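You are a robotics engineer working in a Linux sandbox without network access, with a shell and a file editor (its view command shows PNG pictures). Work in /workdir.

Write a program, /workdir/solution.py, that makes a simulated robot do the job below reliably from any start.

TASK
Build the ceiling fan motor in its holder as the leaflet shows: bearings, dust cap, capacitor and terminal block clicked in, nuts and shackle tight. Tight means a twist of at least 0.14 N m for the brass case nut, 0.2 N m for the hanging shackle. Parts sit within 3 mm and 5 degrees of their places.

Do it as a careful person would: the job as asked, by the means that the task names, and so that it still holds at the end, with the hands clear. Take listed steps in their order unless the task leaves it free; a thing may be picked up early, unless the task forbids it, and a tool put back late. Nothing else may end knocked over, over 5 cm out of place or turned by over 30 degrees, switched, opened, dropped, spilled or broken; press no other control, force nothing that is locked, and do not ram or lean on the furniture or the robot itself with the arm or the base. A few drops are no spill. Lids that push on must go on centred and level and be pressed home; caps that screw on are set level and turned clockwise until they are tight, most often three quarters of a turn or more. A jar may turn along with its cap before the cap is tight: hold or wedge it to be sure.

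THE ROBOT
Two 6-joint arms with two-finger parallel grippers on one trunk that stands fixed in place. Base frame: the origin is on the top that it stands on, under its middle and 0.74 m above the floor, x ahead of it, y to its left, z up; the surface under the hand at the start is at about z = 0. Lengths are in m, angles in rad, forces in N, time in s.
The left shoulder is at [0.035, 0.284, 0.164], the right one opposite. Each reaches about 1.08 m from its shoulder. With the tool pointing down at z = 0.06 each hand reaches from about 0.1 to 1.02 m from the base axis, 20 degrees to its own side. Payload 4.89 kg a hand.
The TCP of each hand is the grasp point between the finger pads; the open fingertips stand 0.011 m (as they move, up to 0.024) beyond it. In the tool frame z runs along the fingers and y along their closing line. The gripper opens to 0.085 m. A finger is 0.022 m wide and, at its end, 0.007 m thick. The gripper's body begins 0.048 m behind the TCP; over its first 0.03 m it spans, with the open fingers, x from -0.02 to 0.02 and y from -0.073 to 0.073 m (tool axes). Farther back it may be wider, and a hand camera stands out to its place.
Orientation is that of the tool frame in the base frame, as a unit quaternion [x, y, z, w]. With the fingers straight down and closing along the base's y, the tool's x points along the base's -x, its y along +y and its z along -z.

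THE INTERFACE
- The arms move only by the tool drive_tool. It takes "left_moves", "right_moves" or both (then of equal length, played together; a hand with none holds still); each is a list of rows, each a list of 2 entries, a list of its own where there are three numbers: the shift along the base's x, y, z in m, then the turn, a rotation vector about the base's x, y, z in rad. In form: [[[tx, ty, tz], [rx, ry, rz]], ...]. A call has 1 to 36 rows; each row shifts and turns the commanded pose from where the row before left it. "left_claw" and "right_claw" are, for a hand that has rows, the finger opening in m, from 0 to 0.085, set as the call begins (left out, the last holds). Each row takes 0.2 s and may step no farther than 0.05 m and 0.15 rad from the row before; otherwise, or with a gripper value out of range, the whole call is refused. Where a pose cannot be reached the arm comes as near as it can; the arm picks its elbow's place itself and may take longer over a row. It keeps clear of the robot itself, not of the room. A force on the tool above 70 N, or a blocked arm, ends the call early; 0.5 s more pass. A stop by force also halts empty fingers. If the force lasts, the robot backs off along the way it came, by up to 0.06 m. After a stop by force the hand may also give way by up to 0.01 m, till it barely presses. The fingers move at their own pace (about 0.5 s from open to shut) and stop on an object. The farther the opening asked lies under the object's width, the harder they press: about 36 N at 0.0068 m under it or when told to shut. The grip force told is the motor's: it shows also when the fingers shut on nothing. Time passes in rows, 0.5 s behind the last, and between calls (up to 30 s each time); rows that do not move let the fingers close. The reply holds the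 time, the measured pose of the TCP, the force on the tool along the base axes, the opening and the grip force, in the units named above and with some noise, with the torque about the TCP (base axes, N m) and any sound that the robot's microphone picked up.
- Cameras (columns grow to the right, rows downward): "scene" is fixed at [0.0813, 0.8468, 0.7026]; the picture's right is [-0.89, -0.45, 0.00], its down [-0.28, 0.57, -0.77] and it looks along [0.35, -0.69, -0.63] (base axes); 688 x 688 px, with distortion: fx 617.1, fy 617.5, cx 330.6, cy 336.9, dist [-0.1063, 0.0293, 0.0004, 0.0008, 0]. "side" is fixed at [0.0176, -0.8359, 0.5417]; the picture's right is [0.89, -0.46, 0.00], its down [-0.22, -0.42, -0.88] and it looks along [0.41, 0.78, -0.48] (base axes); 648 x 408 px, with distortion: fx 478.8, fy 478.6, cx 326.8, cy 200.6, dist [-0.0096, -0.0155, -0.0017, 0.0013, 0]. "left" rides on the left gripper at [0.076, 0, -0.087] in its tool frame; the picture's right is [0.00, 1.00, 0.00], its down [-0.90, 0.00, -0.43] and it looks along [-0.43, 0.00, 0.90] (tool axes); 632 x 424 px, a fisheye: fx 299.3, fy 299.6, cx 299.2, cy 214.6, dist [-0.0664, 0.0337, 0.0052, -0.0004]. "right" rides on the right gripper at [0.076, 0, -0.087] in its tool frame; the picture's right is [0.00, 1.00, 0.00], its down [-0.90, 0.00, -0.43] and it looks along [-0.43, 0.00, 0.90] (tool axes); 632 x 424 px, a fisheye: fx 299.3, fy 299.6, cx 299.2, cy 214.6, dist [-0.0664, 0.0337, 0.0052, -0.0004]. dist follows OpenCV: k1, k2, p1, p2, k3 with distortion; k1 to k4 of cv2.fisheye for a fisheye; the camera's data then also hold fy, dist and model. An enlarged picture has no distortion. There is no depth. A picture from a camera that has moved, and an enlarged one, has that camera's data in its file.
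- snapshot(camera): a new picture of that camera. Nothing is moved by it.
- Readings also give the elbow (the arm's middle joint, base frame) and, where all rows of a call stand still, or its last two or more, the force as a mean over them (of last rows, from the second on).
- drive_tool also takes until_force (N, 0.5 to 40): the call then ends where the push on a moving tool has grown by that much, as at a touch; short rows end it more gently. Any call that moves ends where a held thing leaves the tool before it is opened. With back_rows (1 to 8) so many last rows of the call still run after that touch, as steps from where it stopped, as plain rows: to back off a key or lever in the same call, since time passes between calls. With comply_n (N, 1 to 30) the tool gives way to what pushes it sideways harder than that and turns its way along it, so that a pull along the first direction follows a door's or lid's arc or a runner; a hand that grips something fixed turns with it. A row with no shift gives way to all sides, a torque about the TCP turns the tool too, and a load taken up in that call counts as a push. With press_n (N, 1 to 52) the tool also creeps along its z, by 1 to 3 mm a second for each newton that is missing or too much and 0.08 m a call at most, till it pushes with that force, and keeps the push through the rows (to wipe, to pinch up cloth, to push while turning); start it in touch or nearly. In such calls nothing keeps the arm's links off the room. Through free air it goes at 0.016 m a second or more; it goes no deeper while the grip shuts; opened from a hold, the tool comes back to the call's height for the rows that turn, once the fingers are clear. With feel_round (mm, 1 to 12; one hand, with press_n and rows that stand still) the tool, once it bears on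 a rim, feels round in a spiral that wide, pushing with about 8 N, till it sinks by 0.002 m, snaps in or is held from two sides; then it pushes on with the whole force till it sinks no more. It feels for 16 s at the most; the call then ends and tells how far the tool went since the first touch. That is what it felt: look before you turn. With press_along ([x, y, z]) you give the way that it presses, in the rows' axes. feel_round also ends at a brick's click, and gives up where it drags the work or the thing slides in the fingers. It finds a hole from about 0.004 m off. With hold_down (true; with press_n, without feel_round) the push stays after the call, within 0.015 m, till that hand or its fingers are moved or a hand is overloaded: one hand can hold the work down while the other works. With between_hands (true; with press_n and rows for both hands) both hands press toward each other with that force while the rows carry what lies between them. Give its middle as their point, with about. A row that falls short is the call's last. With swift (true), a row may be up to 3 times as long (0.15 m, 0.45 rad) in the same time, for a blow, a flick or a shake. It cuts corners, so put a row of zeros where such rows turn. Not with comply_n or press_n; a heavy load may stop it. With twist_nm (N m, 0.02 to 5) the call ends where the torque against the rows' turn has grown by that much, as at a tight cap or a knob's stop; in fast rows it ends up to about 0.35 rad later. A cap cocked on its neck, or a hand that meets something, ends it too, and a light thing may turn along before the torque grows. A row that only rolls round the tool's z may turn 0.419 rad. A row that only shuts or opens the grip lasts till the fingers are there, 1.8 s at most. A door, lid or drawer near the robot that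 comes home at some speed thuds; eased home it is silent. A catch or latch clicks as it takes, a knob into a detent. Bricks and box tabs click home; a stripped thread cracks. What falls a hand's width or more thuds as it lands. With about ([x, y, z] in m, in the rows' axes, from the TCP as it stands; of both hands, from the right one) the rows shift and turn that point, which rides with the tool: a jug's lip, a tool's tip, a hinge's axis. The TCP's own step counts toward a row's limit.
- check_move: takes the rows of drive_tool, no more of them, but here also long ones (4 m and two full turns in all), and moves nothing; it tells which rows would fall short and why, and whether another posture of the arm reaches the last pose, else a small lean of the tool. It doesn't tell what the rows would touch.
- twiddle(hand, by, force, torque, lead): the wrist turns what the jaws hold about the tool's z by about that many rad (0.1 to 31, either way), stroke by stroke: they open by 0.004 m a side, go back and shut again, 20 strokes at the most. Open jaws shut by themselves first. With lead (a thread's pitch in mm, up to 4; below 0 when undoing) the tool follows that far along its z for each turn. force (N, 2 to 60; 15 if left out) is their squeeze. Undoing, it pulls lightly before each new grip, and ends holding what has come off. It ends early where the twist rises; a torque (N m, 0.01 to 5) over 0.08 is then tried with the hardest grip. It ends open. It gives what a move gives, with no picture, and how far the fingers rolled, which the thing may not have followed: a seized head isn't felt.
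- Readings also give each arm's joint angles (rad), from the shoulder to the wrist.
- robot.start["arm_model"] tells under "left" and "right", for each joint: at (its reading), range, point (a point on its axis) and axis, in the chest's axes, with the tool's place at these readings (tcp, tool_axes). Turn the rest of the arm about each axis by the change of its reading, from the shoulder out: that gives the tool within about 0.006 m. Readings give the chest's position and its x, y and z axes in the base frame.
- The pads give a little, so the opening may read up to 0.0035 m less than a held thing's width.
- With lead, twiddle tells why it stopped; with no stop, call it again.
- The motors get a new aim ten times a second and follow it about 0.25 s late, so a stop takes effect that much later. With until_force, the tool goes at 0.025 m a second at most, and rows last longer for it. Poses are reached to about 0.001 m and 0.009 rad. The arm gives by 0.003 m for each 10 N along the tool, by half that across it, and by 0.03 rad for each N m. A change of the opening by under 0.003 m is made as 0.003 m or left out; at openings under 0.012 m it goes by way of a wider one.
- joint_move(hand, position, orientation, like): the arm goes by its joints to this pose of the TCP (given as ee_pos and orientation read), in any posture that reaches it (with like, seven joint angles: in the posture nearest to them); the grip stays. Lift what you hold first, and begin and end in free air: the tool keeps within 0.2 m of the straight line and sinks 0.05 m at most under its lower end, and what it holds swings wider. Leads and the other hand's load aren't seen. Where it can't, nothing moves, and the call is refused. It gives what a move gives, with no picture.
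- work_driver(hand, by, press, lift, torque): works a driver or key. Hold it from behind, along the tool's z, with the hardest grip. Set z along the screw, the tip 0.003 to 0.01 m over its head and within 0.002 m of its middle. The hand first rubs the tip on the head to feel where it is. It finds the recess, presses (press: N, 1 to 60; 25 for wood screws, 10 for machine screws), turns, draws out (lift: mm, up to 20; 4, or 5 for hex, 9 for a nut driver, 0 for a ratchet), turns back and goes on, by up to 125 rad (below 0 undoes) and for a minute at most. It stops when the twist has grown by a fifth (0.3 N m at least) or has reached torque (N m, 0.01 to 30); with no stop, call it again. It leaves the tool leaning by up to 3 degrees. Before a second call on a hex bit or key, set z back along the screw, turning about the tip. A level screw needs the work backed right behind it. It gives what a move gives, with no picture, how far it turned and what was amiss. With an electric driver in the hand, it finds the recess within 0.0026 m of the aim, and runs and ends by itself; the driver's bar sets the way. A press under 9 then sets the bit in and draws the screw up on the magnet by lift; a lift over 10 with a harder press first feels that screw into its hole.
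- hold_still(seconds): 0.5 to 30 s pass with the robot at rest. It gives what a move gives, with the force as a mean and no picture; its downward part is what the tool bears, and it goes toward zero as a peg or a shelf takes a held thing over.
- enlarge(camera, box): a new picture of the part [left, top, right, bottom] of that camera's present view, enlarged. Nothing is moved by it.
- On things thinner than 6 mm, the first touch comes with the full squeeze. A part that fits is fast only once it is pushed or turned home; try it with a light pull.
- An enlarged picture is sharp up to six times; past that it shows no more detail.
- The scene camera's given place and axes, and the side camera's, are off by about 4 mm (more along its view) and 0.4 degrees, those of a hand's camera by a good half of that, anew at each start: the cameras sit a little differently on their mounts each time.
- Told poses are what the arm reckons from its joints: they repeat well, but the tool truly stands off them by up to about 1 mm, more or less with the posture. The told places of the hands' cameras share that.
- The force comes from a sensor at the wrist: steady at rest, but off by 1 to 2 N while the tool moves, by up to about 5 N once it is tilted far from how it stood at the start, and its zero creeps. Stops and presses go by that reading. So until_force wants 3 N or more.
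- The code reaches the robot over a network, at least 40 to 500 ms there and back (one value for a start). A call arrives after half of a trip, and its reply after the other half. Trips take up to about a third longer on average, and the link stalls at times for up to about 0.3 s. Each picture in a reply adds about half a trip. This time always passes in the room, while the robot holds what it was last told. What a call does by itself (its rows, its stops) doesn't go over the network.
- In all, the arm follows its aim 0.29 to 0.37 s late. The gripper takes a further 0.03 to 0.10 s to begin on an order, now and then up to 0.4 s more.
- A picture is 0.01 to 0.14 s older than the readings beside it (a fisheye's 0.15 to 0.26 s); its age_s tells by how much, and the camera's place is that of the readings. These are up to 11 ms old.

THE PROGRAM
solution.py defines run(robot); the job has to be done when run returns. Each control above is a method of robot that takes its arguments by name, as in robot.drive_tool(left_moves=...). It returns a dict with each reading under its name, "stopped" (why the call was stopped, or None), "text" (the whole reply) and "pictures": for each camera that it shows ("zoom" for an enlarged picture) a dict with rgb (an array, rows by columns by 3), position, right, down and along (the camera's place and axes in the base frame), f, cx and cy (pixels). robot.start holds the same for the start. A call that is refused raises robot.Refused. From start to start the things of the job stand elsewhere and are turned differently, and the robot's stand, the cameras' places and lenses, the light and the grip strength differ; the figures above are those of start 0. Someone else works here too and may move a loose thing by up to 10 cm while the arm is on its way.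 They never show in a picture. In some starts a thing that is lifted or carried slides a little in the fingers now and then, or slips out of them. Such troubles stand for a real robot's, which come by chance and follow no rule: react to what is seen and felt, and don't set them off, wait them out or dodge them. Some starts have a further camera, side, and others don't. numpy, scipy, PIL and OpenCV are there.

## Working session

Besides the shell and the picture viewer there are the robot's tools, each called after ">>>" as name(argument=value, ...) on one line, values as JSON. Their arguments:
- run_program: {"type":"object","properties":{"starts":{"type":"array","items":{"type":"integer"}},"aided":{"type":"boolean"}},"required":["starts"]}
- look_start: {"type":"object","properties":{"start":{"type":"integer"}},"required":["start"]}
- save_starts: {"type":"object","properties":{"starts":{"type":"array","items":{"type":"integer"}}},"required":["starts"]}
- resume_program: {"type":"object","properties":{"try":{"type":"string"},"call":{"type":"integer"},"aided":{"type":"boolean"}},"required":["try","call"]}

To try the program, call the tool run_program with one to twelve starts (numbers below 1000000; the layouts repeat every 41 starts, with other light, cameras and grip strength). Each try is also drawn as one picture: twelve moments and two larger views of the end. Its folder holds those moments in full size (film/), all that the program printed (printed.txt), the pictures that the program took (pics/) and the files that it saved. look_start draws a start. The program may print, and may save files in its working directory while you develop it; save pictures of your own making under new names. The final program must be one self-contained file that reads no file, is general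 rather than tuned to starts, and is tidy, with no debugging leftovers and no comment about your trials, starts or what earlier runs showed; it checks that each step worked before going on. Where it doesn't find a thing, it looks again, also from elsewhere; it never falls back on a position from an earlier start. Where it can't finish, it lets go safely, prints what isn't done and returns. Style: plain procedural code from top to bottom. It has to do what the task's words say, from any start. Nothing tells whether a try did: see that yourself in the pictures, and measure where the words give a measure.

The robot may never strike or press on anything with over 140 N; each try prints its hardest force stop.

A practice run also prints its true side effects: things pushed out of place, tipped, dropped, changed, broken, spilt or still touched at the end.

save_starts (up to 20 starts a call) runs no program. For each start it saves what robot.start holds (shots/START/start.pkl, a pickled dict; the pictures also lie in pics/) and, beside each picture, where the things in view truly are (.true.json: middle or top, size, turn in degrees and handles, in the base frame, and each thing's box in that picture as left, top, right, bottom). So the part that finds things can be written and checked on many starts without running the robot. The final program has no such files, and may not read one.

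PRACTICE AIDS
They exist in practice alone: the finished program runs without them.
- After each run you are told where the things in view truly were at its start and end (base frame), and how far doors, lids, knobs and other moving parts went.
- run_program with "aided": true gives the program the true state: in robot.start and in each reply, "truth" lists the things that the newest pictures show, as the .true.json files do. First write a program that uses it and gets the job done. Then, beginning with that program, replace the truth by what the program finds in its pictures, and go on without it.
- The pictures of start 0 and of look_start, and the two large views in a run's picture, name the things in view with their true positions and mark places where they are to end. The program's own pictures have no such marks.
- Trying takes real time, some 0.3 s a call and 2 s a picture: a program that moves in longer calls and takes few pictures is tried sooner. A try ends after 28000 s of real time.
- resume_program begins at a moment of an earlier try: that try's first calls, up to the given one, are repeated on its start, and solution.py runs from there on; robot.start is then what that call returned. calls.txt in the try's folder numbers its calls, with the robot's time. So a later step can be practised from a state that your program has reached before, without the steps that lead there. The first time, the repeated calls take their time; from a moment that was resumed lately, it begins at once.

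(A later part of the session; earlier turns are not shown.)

```bash
cd /workdir; cat src/10_arm.py src/20_shapes.py
```

```text
from itertools import product

import cv2
import numpy as np
from scipy.ndimage import map_coordinates, maximum_filter
from scipy.spatial import cKDTree
from scipy.spatial.transform import Rotation

MM = 0.001
UP = np.array([0., 0., 1.])
HANDS = ('right', 'left')
OTHER = {'left': 'right', 'right': 'left'}
MIRROR = {'left': np.array([1., -1., 1.]), 'right': np.ones(3)}
SHOULDER = np.array([0.06, -0.42, 0.164])
JOINT_LOW = np.array([-2.9, -1.6, 0.2, -1.1, 0.45, -2.95])
JOINT_HIGH = np.array([2.9, 1.9, 2.8, 4.7, 2.7, 2.95])
CAMERA_AT = np.array([0.0757, 0., -0.087])
CAMERA_AXES = Rotation.from_euler('zy', [90, -25.5], degrees=True).as_matrix()
STILL = [[0, 0, 0], [0, 0, 0]]

W = {}


class Trouble(Exception):
    """A step did not work."""


class Missing(Trouble):
    """A part is not where it was thought to be."""


class Lost(Exception):
    """The job cannot be finished."""


# ---------------------------------------------------------------- geometry

def rot(v):
    return cv2.Rodrigues(np.asarray(v, float))[0]


def rotvec(R):
    return Rotation.from_matrix(R).as_rotvec()


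def norm(v):
    return np.linalg.norm(v, axis=-1)


def unit(v):
    v = np.asarray(v, float)
    return v / (norm(v)[..., None] + 1e-12)


def cross(a, b):
    return np.array([a[1] * b[2] - a[2] * b[1], a[2] * b[0] - a[0] * b[2], a[0] * b[1] - a[1] * b[0]])


def level(angle):
    return np.array([np.cos(angle), np.sin(angle), 0.])


def frame(p=(0, 0, 0), R=None):
    T = np.eye(4)
    T[:3, 3] = p
    if R is not None:
        T[:3, :3] = R
    return T


def inverse(T):
    return frame(-T[:3, :3].T @ T[:3, 3], T[:3, :3].T)


def moved(T, points):
    return points @ T[:3, :3].T + T[:3, 3]


def shifted(T, d):
    return frame(T[:3, 3] + d, T[:3, :3])


def turned(T, v, about=None):
    about = T[:3, 3] if about is None else about
    return frame(about + rot(v) @ (T[:3, 3] - about), rot(v) @ T[:3, :3])


def swing(a, b):
    """The shortest turn that takes direction a to direction b, as a rotation vector."""
    n = cross(a, b)
    return (unit(n) if norm(n) > 1e-9 else np.array([1., 0, 0])) * np.arctan2(norm(n), a @ b)


def heading(v):
    return np.arctan2(v[1], v[0])


def tilt_of(T):
    return np.arccos(np.clip(T[2, 2], -1, 1))


def downward(yaw, lean=0.):
    """Tool axes with the fingers down, leaning towards yaw. At a positive lean the camera is on the upper side."""
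    return rot([0, 0, yaw]) @ rot([0, np.pi - lean, 0]) @ rot([0, 0, np.pi])


# ---------------------------------------------------------------- the arms' shape

def joints_for(hand, T):
    """The joint angles for a pose of the tool; None if it is out of reach."""
    m = MIRROR[hand]
    z, x = T[:3, 2] * m, T[:3, 0] * m
    w = T[:3, 3] * m - 0.242 * z - SHOULDER
    r = np.hypot(w[0], w[1])
    if r < 0.15:
        return None
    q1 = heading(w) - np.arcsin(0.134 / r)
    ahead, side = level(q1), level(q1 + np.pi / 2)
    u = unit(cross(z, side))
    a, b = (w - 0.1 * u) @ ahead, (w - 0.1 * u)[2]
    c = (a * a + b * b - 0.425 ** 2 - 0.392 ** 2) / (2 * 0.425 * 0.392)
    if abs(c) > 1:
        return None
    q3 = np.arccos(c)
    q2 = np.arctan2(a, b) - np.arctan2(0.392 * np.sin(q3), 0.425 + 0.392 * c)
    q = np.array([q1, q2, q3, q2 + q3 + np.arctan2(u[2], u @ ahead), np.arccos(z @ side),
                  np.arctan2(x @ cross(u, z), -x @ u)])
    return q if np.all(q > JOINT_LOW) and np.all(q < JOINT_HIGH) else None


def arm_at(hand, q):
    """The tool's frame, and balls (x, y, z, radius) that fill the arm: 28 for its links, then 12 for its wrist."""
    ahead, side = level(q[0]), level(q[0] + np.pi / 2)
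    elbow = SHOULDER + 0.425 * (ahead * np.sin(q[1]) + UP * np.cos(q[1]))
    wrist = elbow + 0.392 * (ahead * np.sin(q[1] + q[2]) + UP * np.cos(q[1] + q[2]))
    u = ahead * np.cos(q[3] - q[1] - q[2]) + UP * np.sin(q[3] - q[1] - q[2])
    z = side * np.cos(q[4]) + cross(side, u) * np.sin(q[4])
    x = cross(u, z) * np.sin(q[5]) - u * np.cos(q[5])
    w = wrist + 0.134 * side + 0.1 * u
    links = [(SHOULDER - 0.14 * UP, SHOULDER + 0.01 * UP, 0.072, 4),
             (SHOULDER + 0.06 * side, SHOULDER + 0.16 * side, 0.066, 4),
             (0.9 * SHOULDER + 0.1 * elbow + 0.138 * side, elbow + 0.138 * side, 0.058, 9),
             (elbow + 0.01 * side, elbow + 0.16 * side, 0.064, 3),
             (0.9 * elbow + 0.1 * wrist, 0.15 * elbow + 0.85 * wrist, 0.046, 8),
             (wrist - 0.02 * side, wrist + 0.09 * side, 0.047, 4),
             (w - 0.125 * u, w - 0.04 * u, 0.047, 3),
             (w - 0.025 * z, w + 0.09 * z, 0.045, 5)]
    m = MIRROR[hand]
    balls = np.vstack([np.c_[np.linspace(a, b, n) * m, np.full(n, r)] for a, b, r, n in links])
    return frame((w + 0.242 * z) * m, np.c_[x * m, cross(z * m, x * m), z * m]), balls


def finger_reach(width):
    """How far the fingertips stand beyond the TCP at this opening."""
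    return 0.0243 - 0.05715 + np.sqrt(0.05715 ** 2 - ((width - 0.012) / 2) ** 2)


def hand_boxes(width, shut=None):
    """Low and high corners of boxes that fill the hand while it shuts from width to shut. The pads come first."""
    shut = width if shut is None else shut
    tip, root = finger_reach(shut) / MM, finger_reach(width) / MM - 37.5
    a, b = shut / 2 / MM, width / 2 / MM
    finger = [(-11, a, root, 11, b + 7, tip), (-8, a + 7, root, 8, b + 14, tip - 6),
              (-14, a + 1, root - 22, 14, b + 36, root + 4)]
    boxes = [box for x0, y0, z0, x1, y1, z1 in finger
             for box in ((x0, y0, z0, x1, y1, z1), (x0, -y1, z0, x1, -y0, z1))]
    span = 67 + b / 5
    boxes += [(-21, -span, -100, 21, span, -46), (-21, a - 8, -50, 21, b + 20, root - 8),
              (-21, -b - 20, -50, 21, 8 - a, root - 8), (-40, -32, -160, 40, 32, -98), (-26, -41, -160, 26, 41, -98),
              (-58, -22, -122, -30, 22, -80), (62, -17, -116, 101, 17, -79), (38, -8, -128, 75, 8, -100)]
    return np.array(boxes).reshape(-1, 2, 3) * MM


def box_gaps(boxes, points):
    """Distance of every point from every box."""
    middle, half = np.float32([boxes.mean(1), (boxes[:, 1] - boxes[:, 0]) / 2])[..., None]
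    squares = 0
    for i, along in enumerate(np.ascontiguousarray(points.T, np.float32)):
        squares = squares + np.maximum(abs(along - middle[:, i]) - half[:, i], 0) ** 2
    return np.sqrt(squares)


def ball_gap(a, b):
    return (norm(a[:, None, :3] - b[:, :3]) - a[:, None, 3] - b[:, 3]).min()


def own_gap(T, balls, boxes):
    """How near the hand and wrist come to their own arm."""
    hand = box_gaps(boxes, moved(inverse(T), balls[:28, :3])) - balls[:28, 3]
    return min(hand.min(), ball_gap(balls[32:], balls[:17]))


# ---------------------------------------------------------------- the parts' shapes (in mm, z up as they are fitted)

def lathe(*profile, at=(0, 0, 0), turn=(0, 0, 0), sides=32, stretch=(1, 1)):
    """A turned body. The profile runs outwards, up and inwards: (radius, height[, paint from here on])."""
    paint = []
    for point in profile:
        paint.append(point[2] if len(point) > 2 else paint[-1])
    rz = np.array([point[:2] for point in profile], float)
    a = (np.arange(sides) + 0.5) * 2 * np.pi / sides
    ring = np.c_[np.cos(a), np.sin(a)] * stretch * (1 + (np.pi / sides) ** 2 / 3 if sides > 6 else 1)
    grid = np.dstack([rz[:, None, :1] * ring, np.repeat(rz[:, 1:], sides, 1)])
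    return (grid @ rot(turn).T + at) * MM, paint


def brick(x0, x1, y0, y1, z0, z1, paint):
    return lathe((0, z0, paint), (2 ** 0.5, z0), (2 ** 0.5, z1), (0, z1), sides=4,
                 at=((x0 + x1) / 2, (y0 + y1) / 2, 0), stretch=((x1 - x0) / 2, (y1 - y0) / 2))


def rod(r, z0, z1, paint, sides=16, **place):
    return lathe((0, z0, paint), (r, z0), (r, z1), (0, z1), sides=sides, **place)


def shape(pieces, step):
    """Faces of the pieces, and samples of their edges and of their skin, about step mm apart."""
    faces, edges, skin = [], [], []
    for grid, paint in pieces:
        quads = np.stack([grid, np.roll(grid, -1, 1), np.roll(grid, (-1, -1), (0, 1)), np.roll(grid, -1, 0)], 2)
        normals = np.cross(quads[:, :, 2] - quads[:, :, 0], quads[:, :, 3] - quads[:, :, 1])
        real, normals, sides = norm(normals)[:, 0] > 1e-10, unit(normals), grid.shape[1]
        for i in np.flatnonzero(real):
            faces.append(quads[i])
            a, b, c, d = quads[i].transpose(1, 0, 2)
            crease = normals[i, 0] @ normals[i - 1, 0] < 0.93 or paint[i] != paint[i - 1]
            crease = crease and 'coil' not in (paint[i], paint[i - 1])
            for p, q, beside, sharp in ((a, b, normals[i - 1], crease), (a, d, np.roll(normals[i], 1, 0), sides <= 6)):
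                length = norm(q - p).max()
                if length > 1e-5 and np.abs(beside - normals[i]).max() + (q is b) * sharp > 1e-6:
                    count = int(length / step / MM) + 1
                    for s in (np.arange(count) + 0.5) / count:
                        edges.append(np.c_[p + s * (q - p), unit(q - p), normals[i], beside,
                                           np.full(sides, sharp), norm(q - p) / count])
            rows = int(norm(d - a).max() / step / MM) + 1
            for t in (np.arange(rows) + 0.5) / rows:
                p, q = a + t * (d - a), b + t * (c - b)
                count = int(norm(q - p).max() / step / MM) + 1
                for s in (np.arange(count) + 0.5) / count:
                    skin.append(np.c_[p + s * (q - p), normals[i], norm(q - p) * norm(d - a) / count / rows,
                                      np.full(sides, list(PAINTS).index(paint[i]))])
    edges, skin = np.vstack(edges), np.vstack(skin)
    cloud = np.vstack([edges[edges[:, 12] > 0, :3], skin[:, :3]])
    cloud = cloud[np.unique(np.round(cloud / step / MM), axis=0, return_index=True)[1]]
    low, high = cloud.min(0), cloud.max(0)
    return dict(faces=np.vstack(faces), edges=edges, skin=skin, cloud=cloud, middle=(low + high) / 2,
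                height=high[2], size=norm(cloud - (low + high) / 2).max(),
                paint=list(PAINTS)[np.argmax(np.bincount(skin[:, 7].astype(int), skin[:, 6] * (skin[:, 7] > 0)))])


# Each paint's ranges of log brightness, log red/green and log green/blue, against those of the bench top.
PAINTS = {'any': None,
          'brass': ((-1.6, 1.2), (-0.3, 0.25), (0.22, 2.0)),
          'yellow': ((-0.2, 1.0), (-0.25, 0.1), (0.2, 1.2)),
          'copper': ((-1.0, 0.6), (0.18, 0.8), (-0.1, 0.5)),
          'coil': ((-1.5, 0.6), (0.2, 1.0), (0.1, 1.5)),
          'red': ((-0.6, 0.95), (0.06, 1.0), (-0.6, -0.03)),
          'blue': ((-0.7, 0.85), (-1.0, -0.28), (-1.3, -0.5)),
          'navy': ((-1.3, 0.1), (-0.6, -0.17), (-0.9, -0.33)),
          'black': ((-3.5, -0.65), (-0.5, 0.03), (-0.6, -0.03)),
          'rubber': ((-3.5, 0.0), (-0.4, -0.03), (-0.5, -0.07)),
          'white': ((-0.05, 1.3), (-0.45, -0.06), (-0.5, -0.05)),
          'steel': ((-0.4, 1.2), (-0.45, -0.09), (-0.55, -0.1)),
          'iron': ((-1.5, 0.2), (-0.45, -0.09), (-0.55, -0.1)),
          'grey': ((-3.5, 1.2), (-0.45, -0.07), (-0.55, -0.08)),
          'metal': ((-0.75, 1.2), (-0.45, -0.05), (-0.55, -0.07)),
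          'wood': ((-1.0, 0.6), (-0.09, 0.1), (-0.11, 0.17))}

STUD_RADIUS = 73
STUDS = [level(a)[:2] * STUD_RADIUS for a in np.radians([0, 120, 240])]
FLANGE, STUD_TOP = 44, 64
RAIL, WASHER_PITCH = 3.2, 46


def bearing(bore, seal, outer, height, paint):
    return [lathe((bore + 0.7, 0, 'steel'), (seal[0], 0, paint), (seal[1], 0, 'steel'), (outer - 0.4, 0, 'any'),
                  (outer, 0.4), (outer, height - 0.4), (outer - 0.4, height, 'steel'), (seal[1], height, paint),
                  (seal[0], height, 'steel'), (bore + 0.7, height, 'any'), (bore, height - 0.7), (bore, 0.7))]


def stud(x, y, foot=FLANGE):
    return lathe((0, foot, 'any'), (2.5, foot), (2.5, STUD_TOP - 1.6), (1.5, STUD_TOP), (0, STUD_TOP), at=(x, y, 0), sides=16)


def washer(z, paint='steel'):
    return lathe((3.2, 0, paint), (7.7, 0, 'any'), (8, 0.3), (8, 1.7), (7.7, 2, paint), (3.2, 2, 'any'), (2.9, 1.7), (2.9, 0.3),
                 at=(0, 0, z))


def build_shapes():
    across = (np.pi / 2, 0, 0)
    case = [lathe((0, 12, 'any'), (50, 12), (62, 41), (80, 41), (80, 43), (79, FLANGE, 'iron'), (66, FLANGE, 'metal'),
                  (61.5, FLANGE, 'any'), (60.3, 42.8), (60.3, 34), (53.3, 34, 'iron'), (38, 16), (20.8, 16, 'any'), (20.8, 27),
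                  (17.3, 27), (16.1, 25.9), (16.1, 21), (10.8, 21), (10.8, 16), (0, 16), sides=64)]
    case += [stud(x, y) for x, y in STUDS]
    upper_shaft = [(7.4, 72), (4.9, 72), (4.9, 139.5), (5, 139.6), (5, 152.5), (4, 155.5), (0, 155.5)]
    pocket = [brick(-34.1, -32.1, -17.3, 17.3, 3, 7.8, 'navy'), brick(-15.9, -13.9, -17.3, 17.3, 3, 7.8, 'navy'),
              brick(-32.1, -15.9, -17.3, -15.3, 3, 7.8, 'navy'), brick(-32.1, -15.9, 15.3, 17.3, 3, 7.8, 'navy')]
    pieces = {
        'case': (case, 4),
        'holder': ([brick(-92, 92, -92, 92, 0, 10, 'any'),
                    lathe((66, 10, 'any'), (86, 10), (86, 39), (66, 39), sides=48)], 4),
        'tray': ([brick(-65, 65, -75, 75, 0, 12, 'any'), brick(-0.3, 6.7, -66, 66, 12, 20, 'any')]
                 + [rod(r, 12, 22, 'any', at=(x, y, 0)) for x, y, r in
                    ((-37, -22, 2.3), (-37, 14, 2.3), (-37, 50, 2.3), (45, -38, 4.5), (45, 14, 4.5), (45, 52, 6.5))], 4),
        'stand': ([lathe((11, 0, 'any'), (46, 0), (46, 16, 'wood'), (11, 16, 'any'), sides=48)], 4),
        'lump': ([rod(30, 0, 25, 'any')], 4),
        'red bearing': (bearing(6.05, (8.15, 13.75), 16, 10, 'red'), 2.5),
        'blue bearing': (bearing(7.5, (9.9, 15), 17.5, 11, 'blue'), 2.5),
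        'rotor ring': ([lathe((51, 0, 'any'), (57.3, 0), (57.3, 2.9), (59.9, 2.9), (59.9, 16.9), (57.3, 16.9, 'yellow'),
                              (57.3, 20), (51, 20, 'any'), (51, 16.9), (48.8, 16.9), (48.8, 2.9), (51, 2.9), sides=64)], 4),
        'stator': ([lathe((0, 0, 'any'), (5.9, 0), (5.9, 10), (10.5, 10), (10.5, 37.8), (7.4, 37.8), *upper_shaft),
                    lathe((10.5, 14.7, 'any'), (48.5, 14.7), (48.5, 26.8), (42.5, 26.8, 'coil'), (40, 30), (35, 30),
                          (33, 26.8, 'any'), (28.5, 26.8, 'coil'), (26, 30), (23, 30), (20.5, 26.8, 'any'), (10.5, 26.8),
                          sides=48)], 3),
        'shaft': ([lathe((0, 52, 'any'), (7.4, 52), *upper_shaft, at=(0, 0, 22))], 1.5),
        'stud': ([stud(0, 0, 48.5)], 0.7),
        'stud in washer': ([stud(0, 0, 50.5), washer(48.5)], 0.7),
        'studs': ([stud(x, y) for x, y in STUDS], 1),
        'holes': ([rod(3, 4.45, 4.5, 'any', at=(x, y, 0)) for x, y in STUDS], 1),
        'spacer': ([lathe((8.3, 0, 'brass'), (10.7, 0), (10.7, 14), (8.3, 14), (7.65, 13.3), (7.65, 0.7))], 2.5),
        'cover': ([lathe((61, 0, 'any'), (63.5, 0), (63.5, 2, 'copper'), (80, 2), (80, 4.5), (63.9, 4.5), (63.9, 13),
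                         (61.6, 16.5), (42, 22.5), (22, 25, 'any'), (22, 36.3), (21.4, 37), (18.7, 37), (17.7, 35.8),
                         (17.7, 30), (12, 30), (12, 23), sides=64)], 4),
        'washer': ([washer(0)], 1.5),
        'mirroring washer': ([washer(0, 'any')], 1.5),
        'nut': ([lathe((0, 14, 'any'), (3, 14), (3, 0, 'brass'), (5.5, 0), (5.5, 16), (9.2, 16), (9.8, 16.9), (9.8, 27.1), (9.2, 28),
                       (0, 28))], 2),
        'dust cap': ([lathe((22.3, 0, 'any'), (25, 0), (25, 11), (23.9, 12, 'steel'), (8.25, 12, 'any'), (8.25, 10),
                            (22.3, 10))], 3),
        'carrier plate': ([lathe((5.2, 0, 'navy'), (40, 0), (40, 3), (9.4, 3), (9.4, 27.8), (5.2, 27.8, 'any'), sides=48),
                           lathe((12.7, 3, 'navy'), (14.7, 3), (14.7, 10), (12.7, 10), at=(25, 0, 0))] + pocket, 3),
        'terminal block': ([brick(-7.5, 7.5, -14.8, 14.8, 0.2, 11.5, 'white')]
                           + [brick(-7.3, 7.3, y - 3.5, y + 3.5, 11.5, 16.9, 'white') for y in (-10.1, 0, 10.1)]
                           + [rod(2.3, 17, 17.1, 'any', 8, at=(x, y, 0)) for x in (-4, 4) for y in (-10, 0, 10)], 2),
        'capacitor': ([lathe((0, 0, 'white'), (11.8, 0), (12.6, 0.8), (12.6, 37.2), (11.8, 38), (11.2, 38, 'copper'), (0, 38)),
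                       rod(2.5, 38, 42, 'any', 8)], 2.5),
        'sleeve': ([lathe((5.8, 0, 'rubber'), (9.4, 0, 'black'), (9.4, 27, 'rubber'), (5.8, 27, 'black'), (5.15, 26.3),
                          (5.15, 0.7))], 2.5),
        'canopy': ([lathe((41, 0, 'copper'), (43, 0), (43, 42), (36.7, 53.2), (14.6, 56), (14.6, 67.2), (13.8, 68),
                          (4.9, 68, 'any'), (4.9, 54), (41, 42), sides=48)], 4),
        'shackle': ([lathe((0, 14, 'any'), (5, 14), (5, 0, 'metal'), (12.5, 0), (12.5, 17), (0, 17)),
                     brick(-12, 12, -13.2, 13.2, 17, 21, 'metal'), brick(-12, 12, -13.2, -11.2, 21, 53.5, 'metal'),
                     brick(-12, 12, 11.2, 13.2, 21, 53.5, 'metal'),
                     rod(4.2, -16.2, 16.2, 'any', 8, at=(0, 0, 41.6), turn=across),
                     lathe((0, -11, 'black'), (13.3, -11), (13.3, -7), (9, -2), (9, 2), (13.3, 7), (13.3, 11), (0, 11),
                           at=(0, 0, 41.6), turn=across, sides=24)], 2.5)}
    return {kind: shape(*made) for kind, made in pieces.items()}
```

```bash
cd /workdir; cat src/40_move.py
```

```text
# ---------------------------------------------------------------- keeping clear of things

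NEUTRAL = np.array([0.25, -0.05, 1.62, 1.57, 1.571, 0.25])
PARKS = [np.array([q1, -0.2, 1.7, 1.5, 1.571, 0.]) for q1 in (-0.5, -1.5, 0.)]
TRUNK = np.array([(0, 0, z, 0.052) for z in np.arange(0, 0.2, 0.03)] + [(-0.02, 0, z, 0.04) for z in np.arange(0.2, 0.7, 0.05)])
CORNERS = np.array([(i, j, k) for i in (0, 1) for j in (0, 1) for k in (0, 1)])


def box_corners(boxes):
    return boxes[:, CORNERS, [0, 1, 2]]


def surroundings():
    """Points on the leaflet and over the neighbour's things."""
    slope = [(LEAFLET_FOOT + s * (LEAFLET_TOP[0] - LEAFLET_FOOT), s * LEAFLET_TOP[1]) for s in np.linspace(0, 1, 32)]
    points = [(x, y, z) for x, z in slope for y in np.linspace(-LEAFLET_HALF, LEAFLET_HALF, 44)]
    points += [(x, y, z) for x0, z in slope[::2] for x in np.arange(x0, WALL, 0.02) for y in (-LEAFLET_HALF, LEAFLET_HALF)]
    points += [(x, BENCH_SIDES[1] + y, z) for x in np.arange(-0.12, WALL, 0.015)
               for y, z in ((0.02, 0.015), (0.035, 0.03), (0.055, 0.04), (0.08, 0.05), (0.11, 0.06), (0.15, 0.06))]
    return np.array(points) + W['case']['T'][:3, 3]


def arm_balls(hand, q):
    T, balls = arm_at(hand, q)
    fist = [(0, 0, -0.13, 0.06), (0.075, 0, -0.1, 0.04), (0, 0.035, -0.06, 0.05), (0, -0.035, -0.06, 0.05), (0, 0, -0.01, 0.06)]
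    return np.vstack([balls, np.c_[moved(T, np.array(fist)[:, :3]), np.array(fist)[:, 3]]])


def scene(hand, without=(), park=None):
    """What the hand has to keep clear of, with the other arm where it is or at a parking place."""
    other = OTHER[hand]
    clouds = [cloud_of(thing) for thing in W['things'] if not any(thing is gone for gone in (*without, *W['held'].values()))]
    points = np.vstack(clouds + [W['surroundings']])
    return dict(points=np.ascontiguousarray(points.T, np.float32), tree=cKDTree(points, balanced_tree=False),
                balls=np.vstack([arm_balls(other, joints_of(other) if park is None else PARKS[park]), TRUNK]))


def hand_gap(T, boxes, points, most):
    """The room, up to most, between the hand and the points (3 rows). All but the pads need 2 mm more."""
    back = inverse(T).astype(np.float32)
    local = back[:3, :3] @ points + back[:3, 3:]
    x, y, z = local
    near = (abs(y) < boxes[:, 1, 1].max() + most) & (z < 0.025 + most) & (z > -0.16 - most)
    near &= (abs(x) < 0.021 + most) | ((z < most - 0.079) & (abs(x - 0.0215) < 0.08 + most))
    gaps = box_gaps(boxes, local[:, near].T).min(1, initial=most + 0.002)
    return min(gaps[:2].min(), gaps[2:].min() - 0.002)


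def arm_room(hand, T, boxes, around, q=None):
    """The room that the arm has to spare at this pose against itself, the other arm and the wall; None if it has none."""
    q = joints_for(hand, T) if q is None else q
    if q is None:
        return None
    balls = arm_at(hand, q)[1]
    others = around['balls']
    fist = (box_gaps(boxes, moved(inverse(T), others[:, :3])) - others[:, 3]).min()
    reach = max((balls[:, 0] + balls[:, 3]).max(), moved(T, box_corners(boxes))[..., 0].max())
    room = min(own_gap(T, balls, boxes) - 0.022, min(fist, ball_gap(balls[4:], others)) - 0.025, W['wall'] - reach - 0.01,
               (balls[20:, 2] - balls[20:, 3]).min() - 0.015,
               (around['tree'].query(balls[20:, :3], distance_upper_bound=0.1)[0] - balls[20:, 3]).min() - 0.01)
    return room if room >= 0 else None


def room_at(T, boxes, around, load=None, most=0.025):
    """The room, up to most, between the things and the hand with its load (points in the tool's frame)."""
    heights = moved(T, box_corners(boxes))[..., 2].min(1)
    room = min(hand_gap(T, boxes, around['points'], most), heights[2:].min() + 0.003, heights[:2].min() + 0.01)
    if load is not None:
        points = moved(T, load)
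        room = min(room, around['tree'].query(points, distance_upper_bound=most)[0].min(), points[:, 2].min())
    return room


# ---------------------------------------------------------------- moving

def call(name, **arguments):
    try:
        reply = getattr(W['robot'], name)(**arguments)
    except W['robot'].Refused as refusal:
        raise Trouble(f'{name} was refused: {refusal}')
    if 'left_ee_pos' in reply:
        W['reading'], W['pictured'] = reply, {}
        W['heard'] = W['heard'] or 'snap' in reply['text'] or 'click' in reply['text']
    return reply


def tool(hand):
    """The tool's pose: from its camera's place if a picture has just been taken, which is the steadier, else as read."""
    reading = W['reading']
    read = frame(reading[hand + '_ee_pos'] + np.mean(W['misread'][hand], 0),
                 Rotation.from_quat(reading[hand + '_orientation']).as_matrix())
    return shifted(W['pictured'].get(hand, read), W['offset'][hand])


def joints_of(hand):
    q = np.array(W['reading'][hand + '_joint angles'])
    return np.delete(q, 2)


def opening(hand):
    return W['reading'][hand + '_width']


def grip_force(hand):
    return W['reading'][hand + '_grasp_force']


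def force_on(hand):
    return np.array(W['reading'][hand + '_ft_force'])


def apart(A, B):
    """The distance and the angle between two poses."""
    return norm(B[:3, 3] - A[:3, 3]), norm(rotvec(B[:3, :3] @ A[:3, :3].T))


def straight(A, B, step=0.03):
    turn = rotvec(B[:3, :3] @ A[:3, :3].T)
    count = int(max(norm(B[:3, 3] - A[:3, 3]) / step, norm(turn) / min(0.12, 12 * step))) + 1
    return [shifted(turned(A, s * turn), s * (B[:3, 3] - A[:3, 3])) for s in np.arange(1, count + 1) / count]


def rows_for(poses):
    return [[(B[:3, 3] - A[:3, 3]).tolist(), rotvec(B[:3, :3] @ A[:3, :3].T).tolist()] for A, B in zip(poses, poses[1:])]


def drive(hand, poses, claw=None, wait=0, **options):
    """Drives the tool through the poses and then waits some rows. Tells why it stopped short, if it did."""
    rows = rows_for([W['aim'][hand]] + list(poses)) + [STILL] * wait
    if claw is not None:
        options[hand + '_claw'] = float(np.clip(claw, 0, 0.085))
    for first in range(0, len(rows), 36):
        stopped = call('drive_tool', **{hand + '_moves': rows[first:first + 36]}, **options)['stopped']
        if stopped:
            break
    if len(poses):
        W['aim'][hand] = poses[-1]
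    off, askew = apart(W['aim'][hand], tool(hand))
    if stopped and 'left the tool' in stopped and hand in W['held']:
        W['held'][hand]['slipped'] = True
    if stopped or 'press_n' in options or (off > 0.004 or askew > 0.04):
        W['aim'][hand] = tool(hand)
    return stopped


def glide(hand, T, step=0.02, **options):
    """Drives the tool straight to the pose. Empty fingers that spring back after a press do not stop it."""
    stopped = drive(hand, straight(W['aim'][hand], T, step), **options)
    if stopped and 'left the tool' in stopped and hand not in W['held']:
        stopped = drive(hand, straight(W['aim'][hand], T, step), **options)
    return stopped


def settle(hand, T, step=0.01):
    """Corrects the tool's pose in free air if it is read clearly off."""
    if apart(tool(hand), T)[0] > 0.0008:
        W['aim'][hand] = tool(hand)
        glide(hand, T, step, wait=1)


def by_joints(hand, stops):
    """Poses through the stops with all joints turning evenly; None if out of reach."""
    poses = []
    for A, B in zip(stops, stops[1:]):
        a, b = joints_for(hand, A), joints_for(hand, B)
        if a is None or b is None:
            return None
        count = int(max(np.abs(b - a).max() / 0.1, *(np.array(apart(A, B)) / (0.03, 0.1)))) + 1
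        corners = [A] + [arm_at(hand, a + (b - a) * s)[0] for s in np.arange(1, count) / count] + [B]
        poses += [T for C, D in zip(corners, corners[1:]) for T in straight(C, D, 0.042)]
    return poses


def load_of(hand):
    thing = W['held'].get(hand)
    return thing and moved(thing['grip'], thinned(form_of(thing)['cloud'], 200))


def wander(hand, A, B, free):
    """Poses from A to B, found by growing trees of postures from both ends till they meet; None if they do not."""
    def extend(tree, goal):
        way = tree[np.argmin(norm(np.array([way[-1] for way in tree]) - goal))]
        for q in np.linspace(way[-1], goal, int(np.abs(goal - way[-1]).max() / 0.04) + 2)[1:]:
            if not free(arm_at(hand, q)[0]):
                break
            way = way + [q]
            tree.append(way)
        return way

    ends, random = [joints_for(hand, T) for T in (A, B)], np.random.default_rng(0)
    trees = [[[q]] for q in ends]
    for turn in range(1000):
        near = random.choice([NEUTRAL, trees[turn % 2][random.integers(len(trees[turn % 2]))][-1]])
        way = extend(trees[turn % 2], near + random.normal(0, random.choice([0.15, 0.5]), 6))
        back = extend(trees[1 - turn % 2], way[-1])
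        if np.allclose(way[-1], back[-1]):
            postures = (way + back[-2::-1])[::-1 if turn % 2 else 1]
            return by_joints(hand, [A] + [arm_at(hand, q)[0] for q in postures[1:-1]] + [B])
    return None


def ease_off(hand, A, boxes, around, load):
    """A short way from the present pose A to one where the arm has room again; empty if there is none."""
    q, least = joints_of(hand), min(0.01, room_at(A, boxes, around, load) - 0.001)
    for share, height, goal in product((0.02, 0.05, 0.1, 0.2, 0.3, 0.4), (0, 0.05), (NEUTRAL, *PARKS)):
        above, T = shifted(A, height * UP), shifted(arm_at(hand, q + share * (goal - q))[0], height * UP)
        poses = straight(A, above, 0.01) + straight(above, T, 0.01)
        if arm_room(hand, T, boxes, around) and all(room_at(P, boxes, around, load) >= least for P in poses):
            return poses
    return []


def route(hand, A, B, boxes, around, load=None):
    """A clear way from the present pose A to B, over the top of things where need be, or None."""
    def clear(poses, least):
        fine = [T for C, D in zip(poses, poses[1:]) for T in straight(C, D, 0.022)]
        return all(arm_room(hand, T, boxes, around) is not None and room_at(T, boxes, around, load) >= least
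                   for T in fine[-2::-1])

    def free(T):
        ways = np.array([norm((T - end)[:3, 3]) for end in (A, B)])
        return (T[2, 2] < -0.3 and (arm_room(hand, T, boxes, around) or 0) > min(0.006, *(0.04 * ways))
                and room_at(T, boxes, around, load) >= min(0.02, *(ends + 0.2 * ways)))

    def raised(T, z):
        return shifted(T, max(0., z - T[2, 3]) * UP)

    if joints_for(hand, B) is None:
        return None
    if arm_room(hand, A, boxes, around) is None:
        first = ease_off(hand, A, boxes, around, load)
        rest = first and route(hand, first[-1], B, boxes, around, load)
        return first + rest if rest else None
    ends = [room_at(T, boxes, around, load) - 0.002 for T in (A, B)]
    roll = joints_of(hand)[5]
    middles = [arm_at(hand, np.r_[q1, NEUTRAL[1:5], turn])[0] for turn in (roll, 0) for q1 in (NEUTRAL[0], -0.3, 0.8)]
    for middle in [None] + middles:
        for height in (0, 0.1, 0.16, 0.22, 0.28, 0.34):
            stops = [raised(A, height)] + [middle] * (middle is not None) + [raised(B, height)]
            across = by_joints(hand, stops)
            if across is None:
                continue
            least = min(0.018, *ends) if apart(A, B)[0] < 0.12 and height == 0 else 0.018
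            if clear(stops[:1] + across, least) and clear([A, stops[0]], min(0.01, ends[0])) and clear([B, stops[-1]], min(0.01, ends[1])):
                return straight(A, stops[0]) * int(height > A[2, 3]) + across + straight(stops[-1], B) * int(height > B[2, 3])
    return wander(hand, A, B, free) if arm_room(hand, B, boxes, around) is not None else None


def travel(hand, T, claw=None, wait=1):
    """Takes the hand, with what it holds, through free air to the pose. It sets its fingers as soon as there is room to."""
    start, around, load = W['aim'][hand], scene(hand), load_of(hand)
    widths = [opening(hand)] + [claw] * (claw is not None)
    swept, final = hand_boxes(max(widths), min(widths)), hand_boxes(widths[-1])
    poses = route(hand, start, T, final if room_at(start, swept, around) > 0.003 else swept, around, load)
    if poses is None or room_at(T, final, around, load) < -0.001:
        raise Trouble(f'no clear way for the {hand} hand')
    W['parked'][hand], stopped = None, None
    if np.ptp(widths) > 0.005:
        poses = [start] + poses
        first = next((i for i, P in enumerate(poses) if room_at(P, swept, around) > 0.003), 0)
        stopped = first and drive(hand, poses[1:first + 1])
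        poses = poses[first:first + 1] * 2 + poses[first:]
    stopped = stopped or drive(hand, poses, claw, wait)
    if stopped or apart(tool(hand), T)[0] > 0.004:
        raise Trouble(f'the {hand} hand stopped on its way: {stopped}')


def first_free(hand, poses):
    """Takes the open hand to the first of the poses that it can get to. Tells whether there was one."""
    boxes, around = hand_boxes(0.085), scene(hand)
    for T in poses:
        if (arm_room(hand, T, boxes, around) or 0) > 0.005 and room_at(T, boxes, around) > 0.02 and route(hand, W['aim'][hand], T, boxes, around):
            travel(hand, T, claw=0.085)
            return True
    return False


def make_way(hand, park):
    """Parks the other arm, so that this one can work."""
    other = OTHER[hand]
    if W['parked'][other] != park:
        if W['parked'][hand] is None and not W['held'].get(hand):
            travel(hand, arm_at(hand, PARKS[0])[0], wait=0)
            W['parked'][hand] = 0
        travel(other, arm_at(other, PARKS[park])[0], wait=0)
        W['parked'][other] = park


# ---------------------------------------------------------------- the hands' cameras

def camera_frame(picture):
    return frame(picture['position'], Rotation.from_matrix(np.c_[picture['right'], picture['down'], picture['along']]).as_matrix())


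def note_camera(hand, picture):
    """Learns from a picture's data where the tool stands, and how far off its readings are."""
    W['pictured'][hand] = camera_frame(picture) @ inverse(frame(CAMERA_AT, CAMERA_AXES))
    W['misread'][hand].append(W['pictured'][hand][:3, 3] - W['reading'][hand + '_ee_pos'])
    aim, T = W['aim'].get(hand, tool(hand)), tool(hand)
    W['aim'][hand] = shifted(turned(aim, 0.4 * rotvec(T[:3, :3] @ aim[:3, :3].T)), 0.4 * (T - aim)[:3, 3])


def place_camera(pic):
    """Sets where the picture was taken from, with the camera's mount as it is known now."""
    T = shifted(pic['told'] @ W['mount'][pic['hand']], W['offset'][pic['hand']])
    pic.update(eye=T[:3, 3], axes=T[:3, :3].T)


def hand_faces(hand):
    boxes = hand_boxes(opening(hand))[:9]
    faces = [brick(*(box.T.ravel() / MM), 'any')[0] for box in boxes]
    quads = [np.stack([g, np.roll(g, -1, 1), np.roll(g, (-1, -1), (0, 1)), np.roll(g, -1, 0)], 2)[:3] for g in faces]
    return moved(tool(hand), np.reshape(quads, (-1, 4, 3)))


def photo(hand, point, size):
    """An enlarged picture of what lies within size of the point."""
    lens = W['lens'][hand]
    v = moved(inverse(tool(hand) @ frame(CAMERA_AT, CAMERA_AXES) @ W['mount'][hand]), np.asarray(point))
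    angle = np.arctan2(norm(v[:2]), v[2])
    uv = unit(v[:2]) * lens['f'] * angle * np.polyval([*lens['dist'][::-1], 1], angle ** 2) + (lens['cx'], lens['cy'])
    half = int(np.clip(lens['f'] * np.arctan2(size, norm(v)), 50, 170))
    u, v = np.clip(uv.round(), half, np.array(lens['rgb'].shape[1::-1]) - half).astype(int).tolist()
    picture = call('enlarge', camera=hand, box=[u - half, v - half, u + half, v + half])['pictures']['zoom']
    note_camera(hand, picture)
    W['taken'] += 1
    pic = dict(rgb=np.ascontiguousarray(picture['rgb']), told=camera_frame(picture), f=float(picture['f']), hand=hand,
               centre=np.array([picture['cx'], picture['cy']], float), screens=[hand_faces(hand)], number=W['taken'])
    place_camera(pic)
    return pic


def view_pose(R, point, distance, slant):
    """The pose with axes R from which the camera sees the point at that angle from the fingers' direction."""
    return frame(point - R @ (CAMERA_AT + distance * np.array([-np.sin(slant), 0, np.cos(slant)])), R)


def measure_mount(hand, pics):
    """Finds how the camera sits on its mount, from pictures of the case."""
    form, case = W['shapes']['case'], W['case']['T']
    prior = np.diag(np.array([8 * MM, 8 * MM, 0.2 * MM, 0.001, 0.001, 0.02] + [3 * MM] * 3 + [0.006] * 3) ** -2.)
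    drift = np.zeros(12)
    for reach in (None, None, 1.5, 1., 0.7, 0.5, 0.35, 0.25, 0.25):
        rows, middle = [], moved(case, form['middle'])
        for pic in pics:
            if reach is None:
                shift = search(form, [case], [pic], 0.015)[0][1][:3, 3] - case[:3, 3]
                way = unit(np.cross(middle - pic['eye'], pic['axes'][:2]))
                points, offset, weight = np.array([middle] * 2), way @ shift, np.full(2, 0.02)
            else:
                points, way, offset, weight = edge_offsets(form, case, pic, reach * MM)
            rows.append(np.c_[way, np.cross(points - middle, way), -way @ pic['axes'].T,
                              -np.cross(points - pic['eye'], way) @ pic['axes'].T, offset, weight])
        rows = np.vstack(rows)
        step = robust_step(rows[:, :12], rows[:, 12], rows[:, 13], (reach or 8) * MM, prior, drift)
        drift += step
        case = shifted(turned(case, step[3:6], middle), step[:3])
        W['mount'][hand] = W['mount'][hand] @ frame(step[6:9], rot(step[9:]))
        for pic in pics:
            place_camera(pic)
    return case
```

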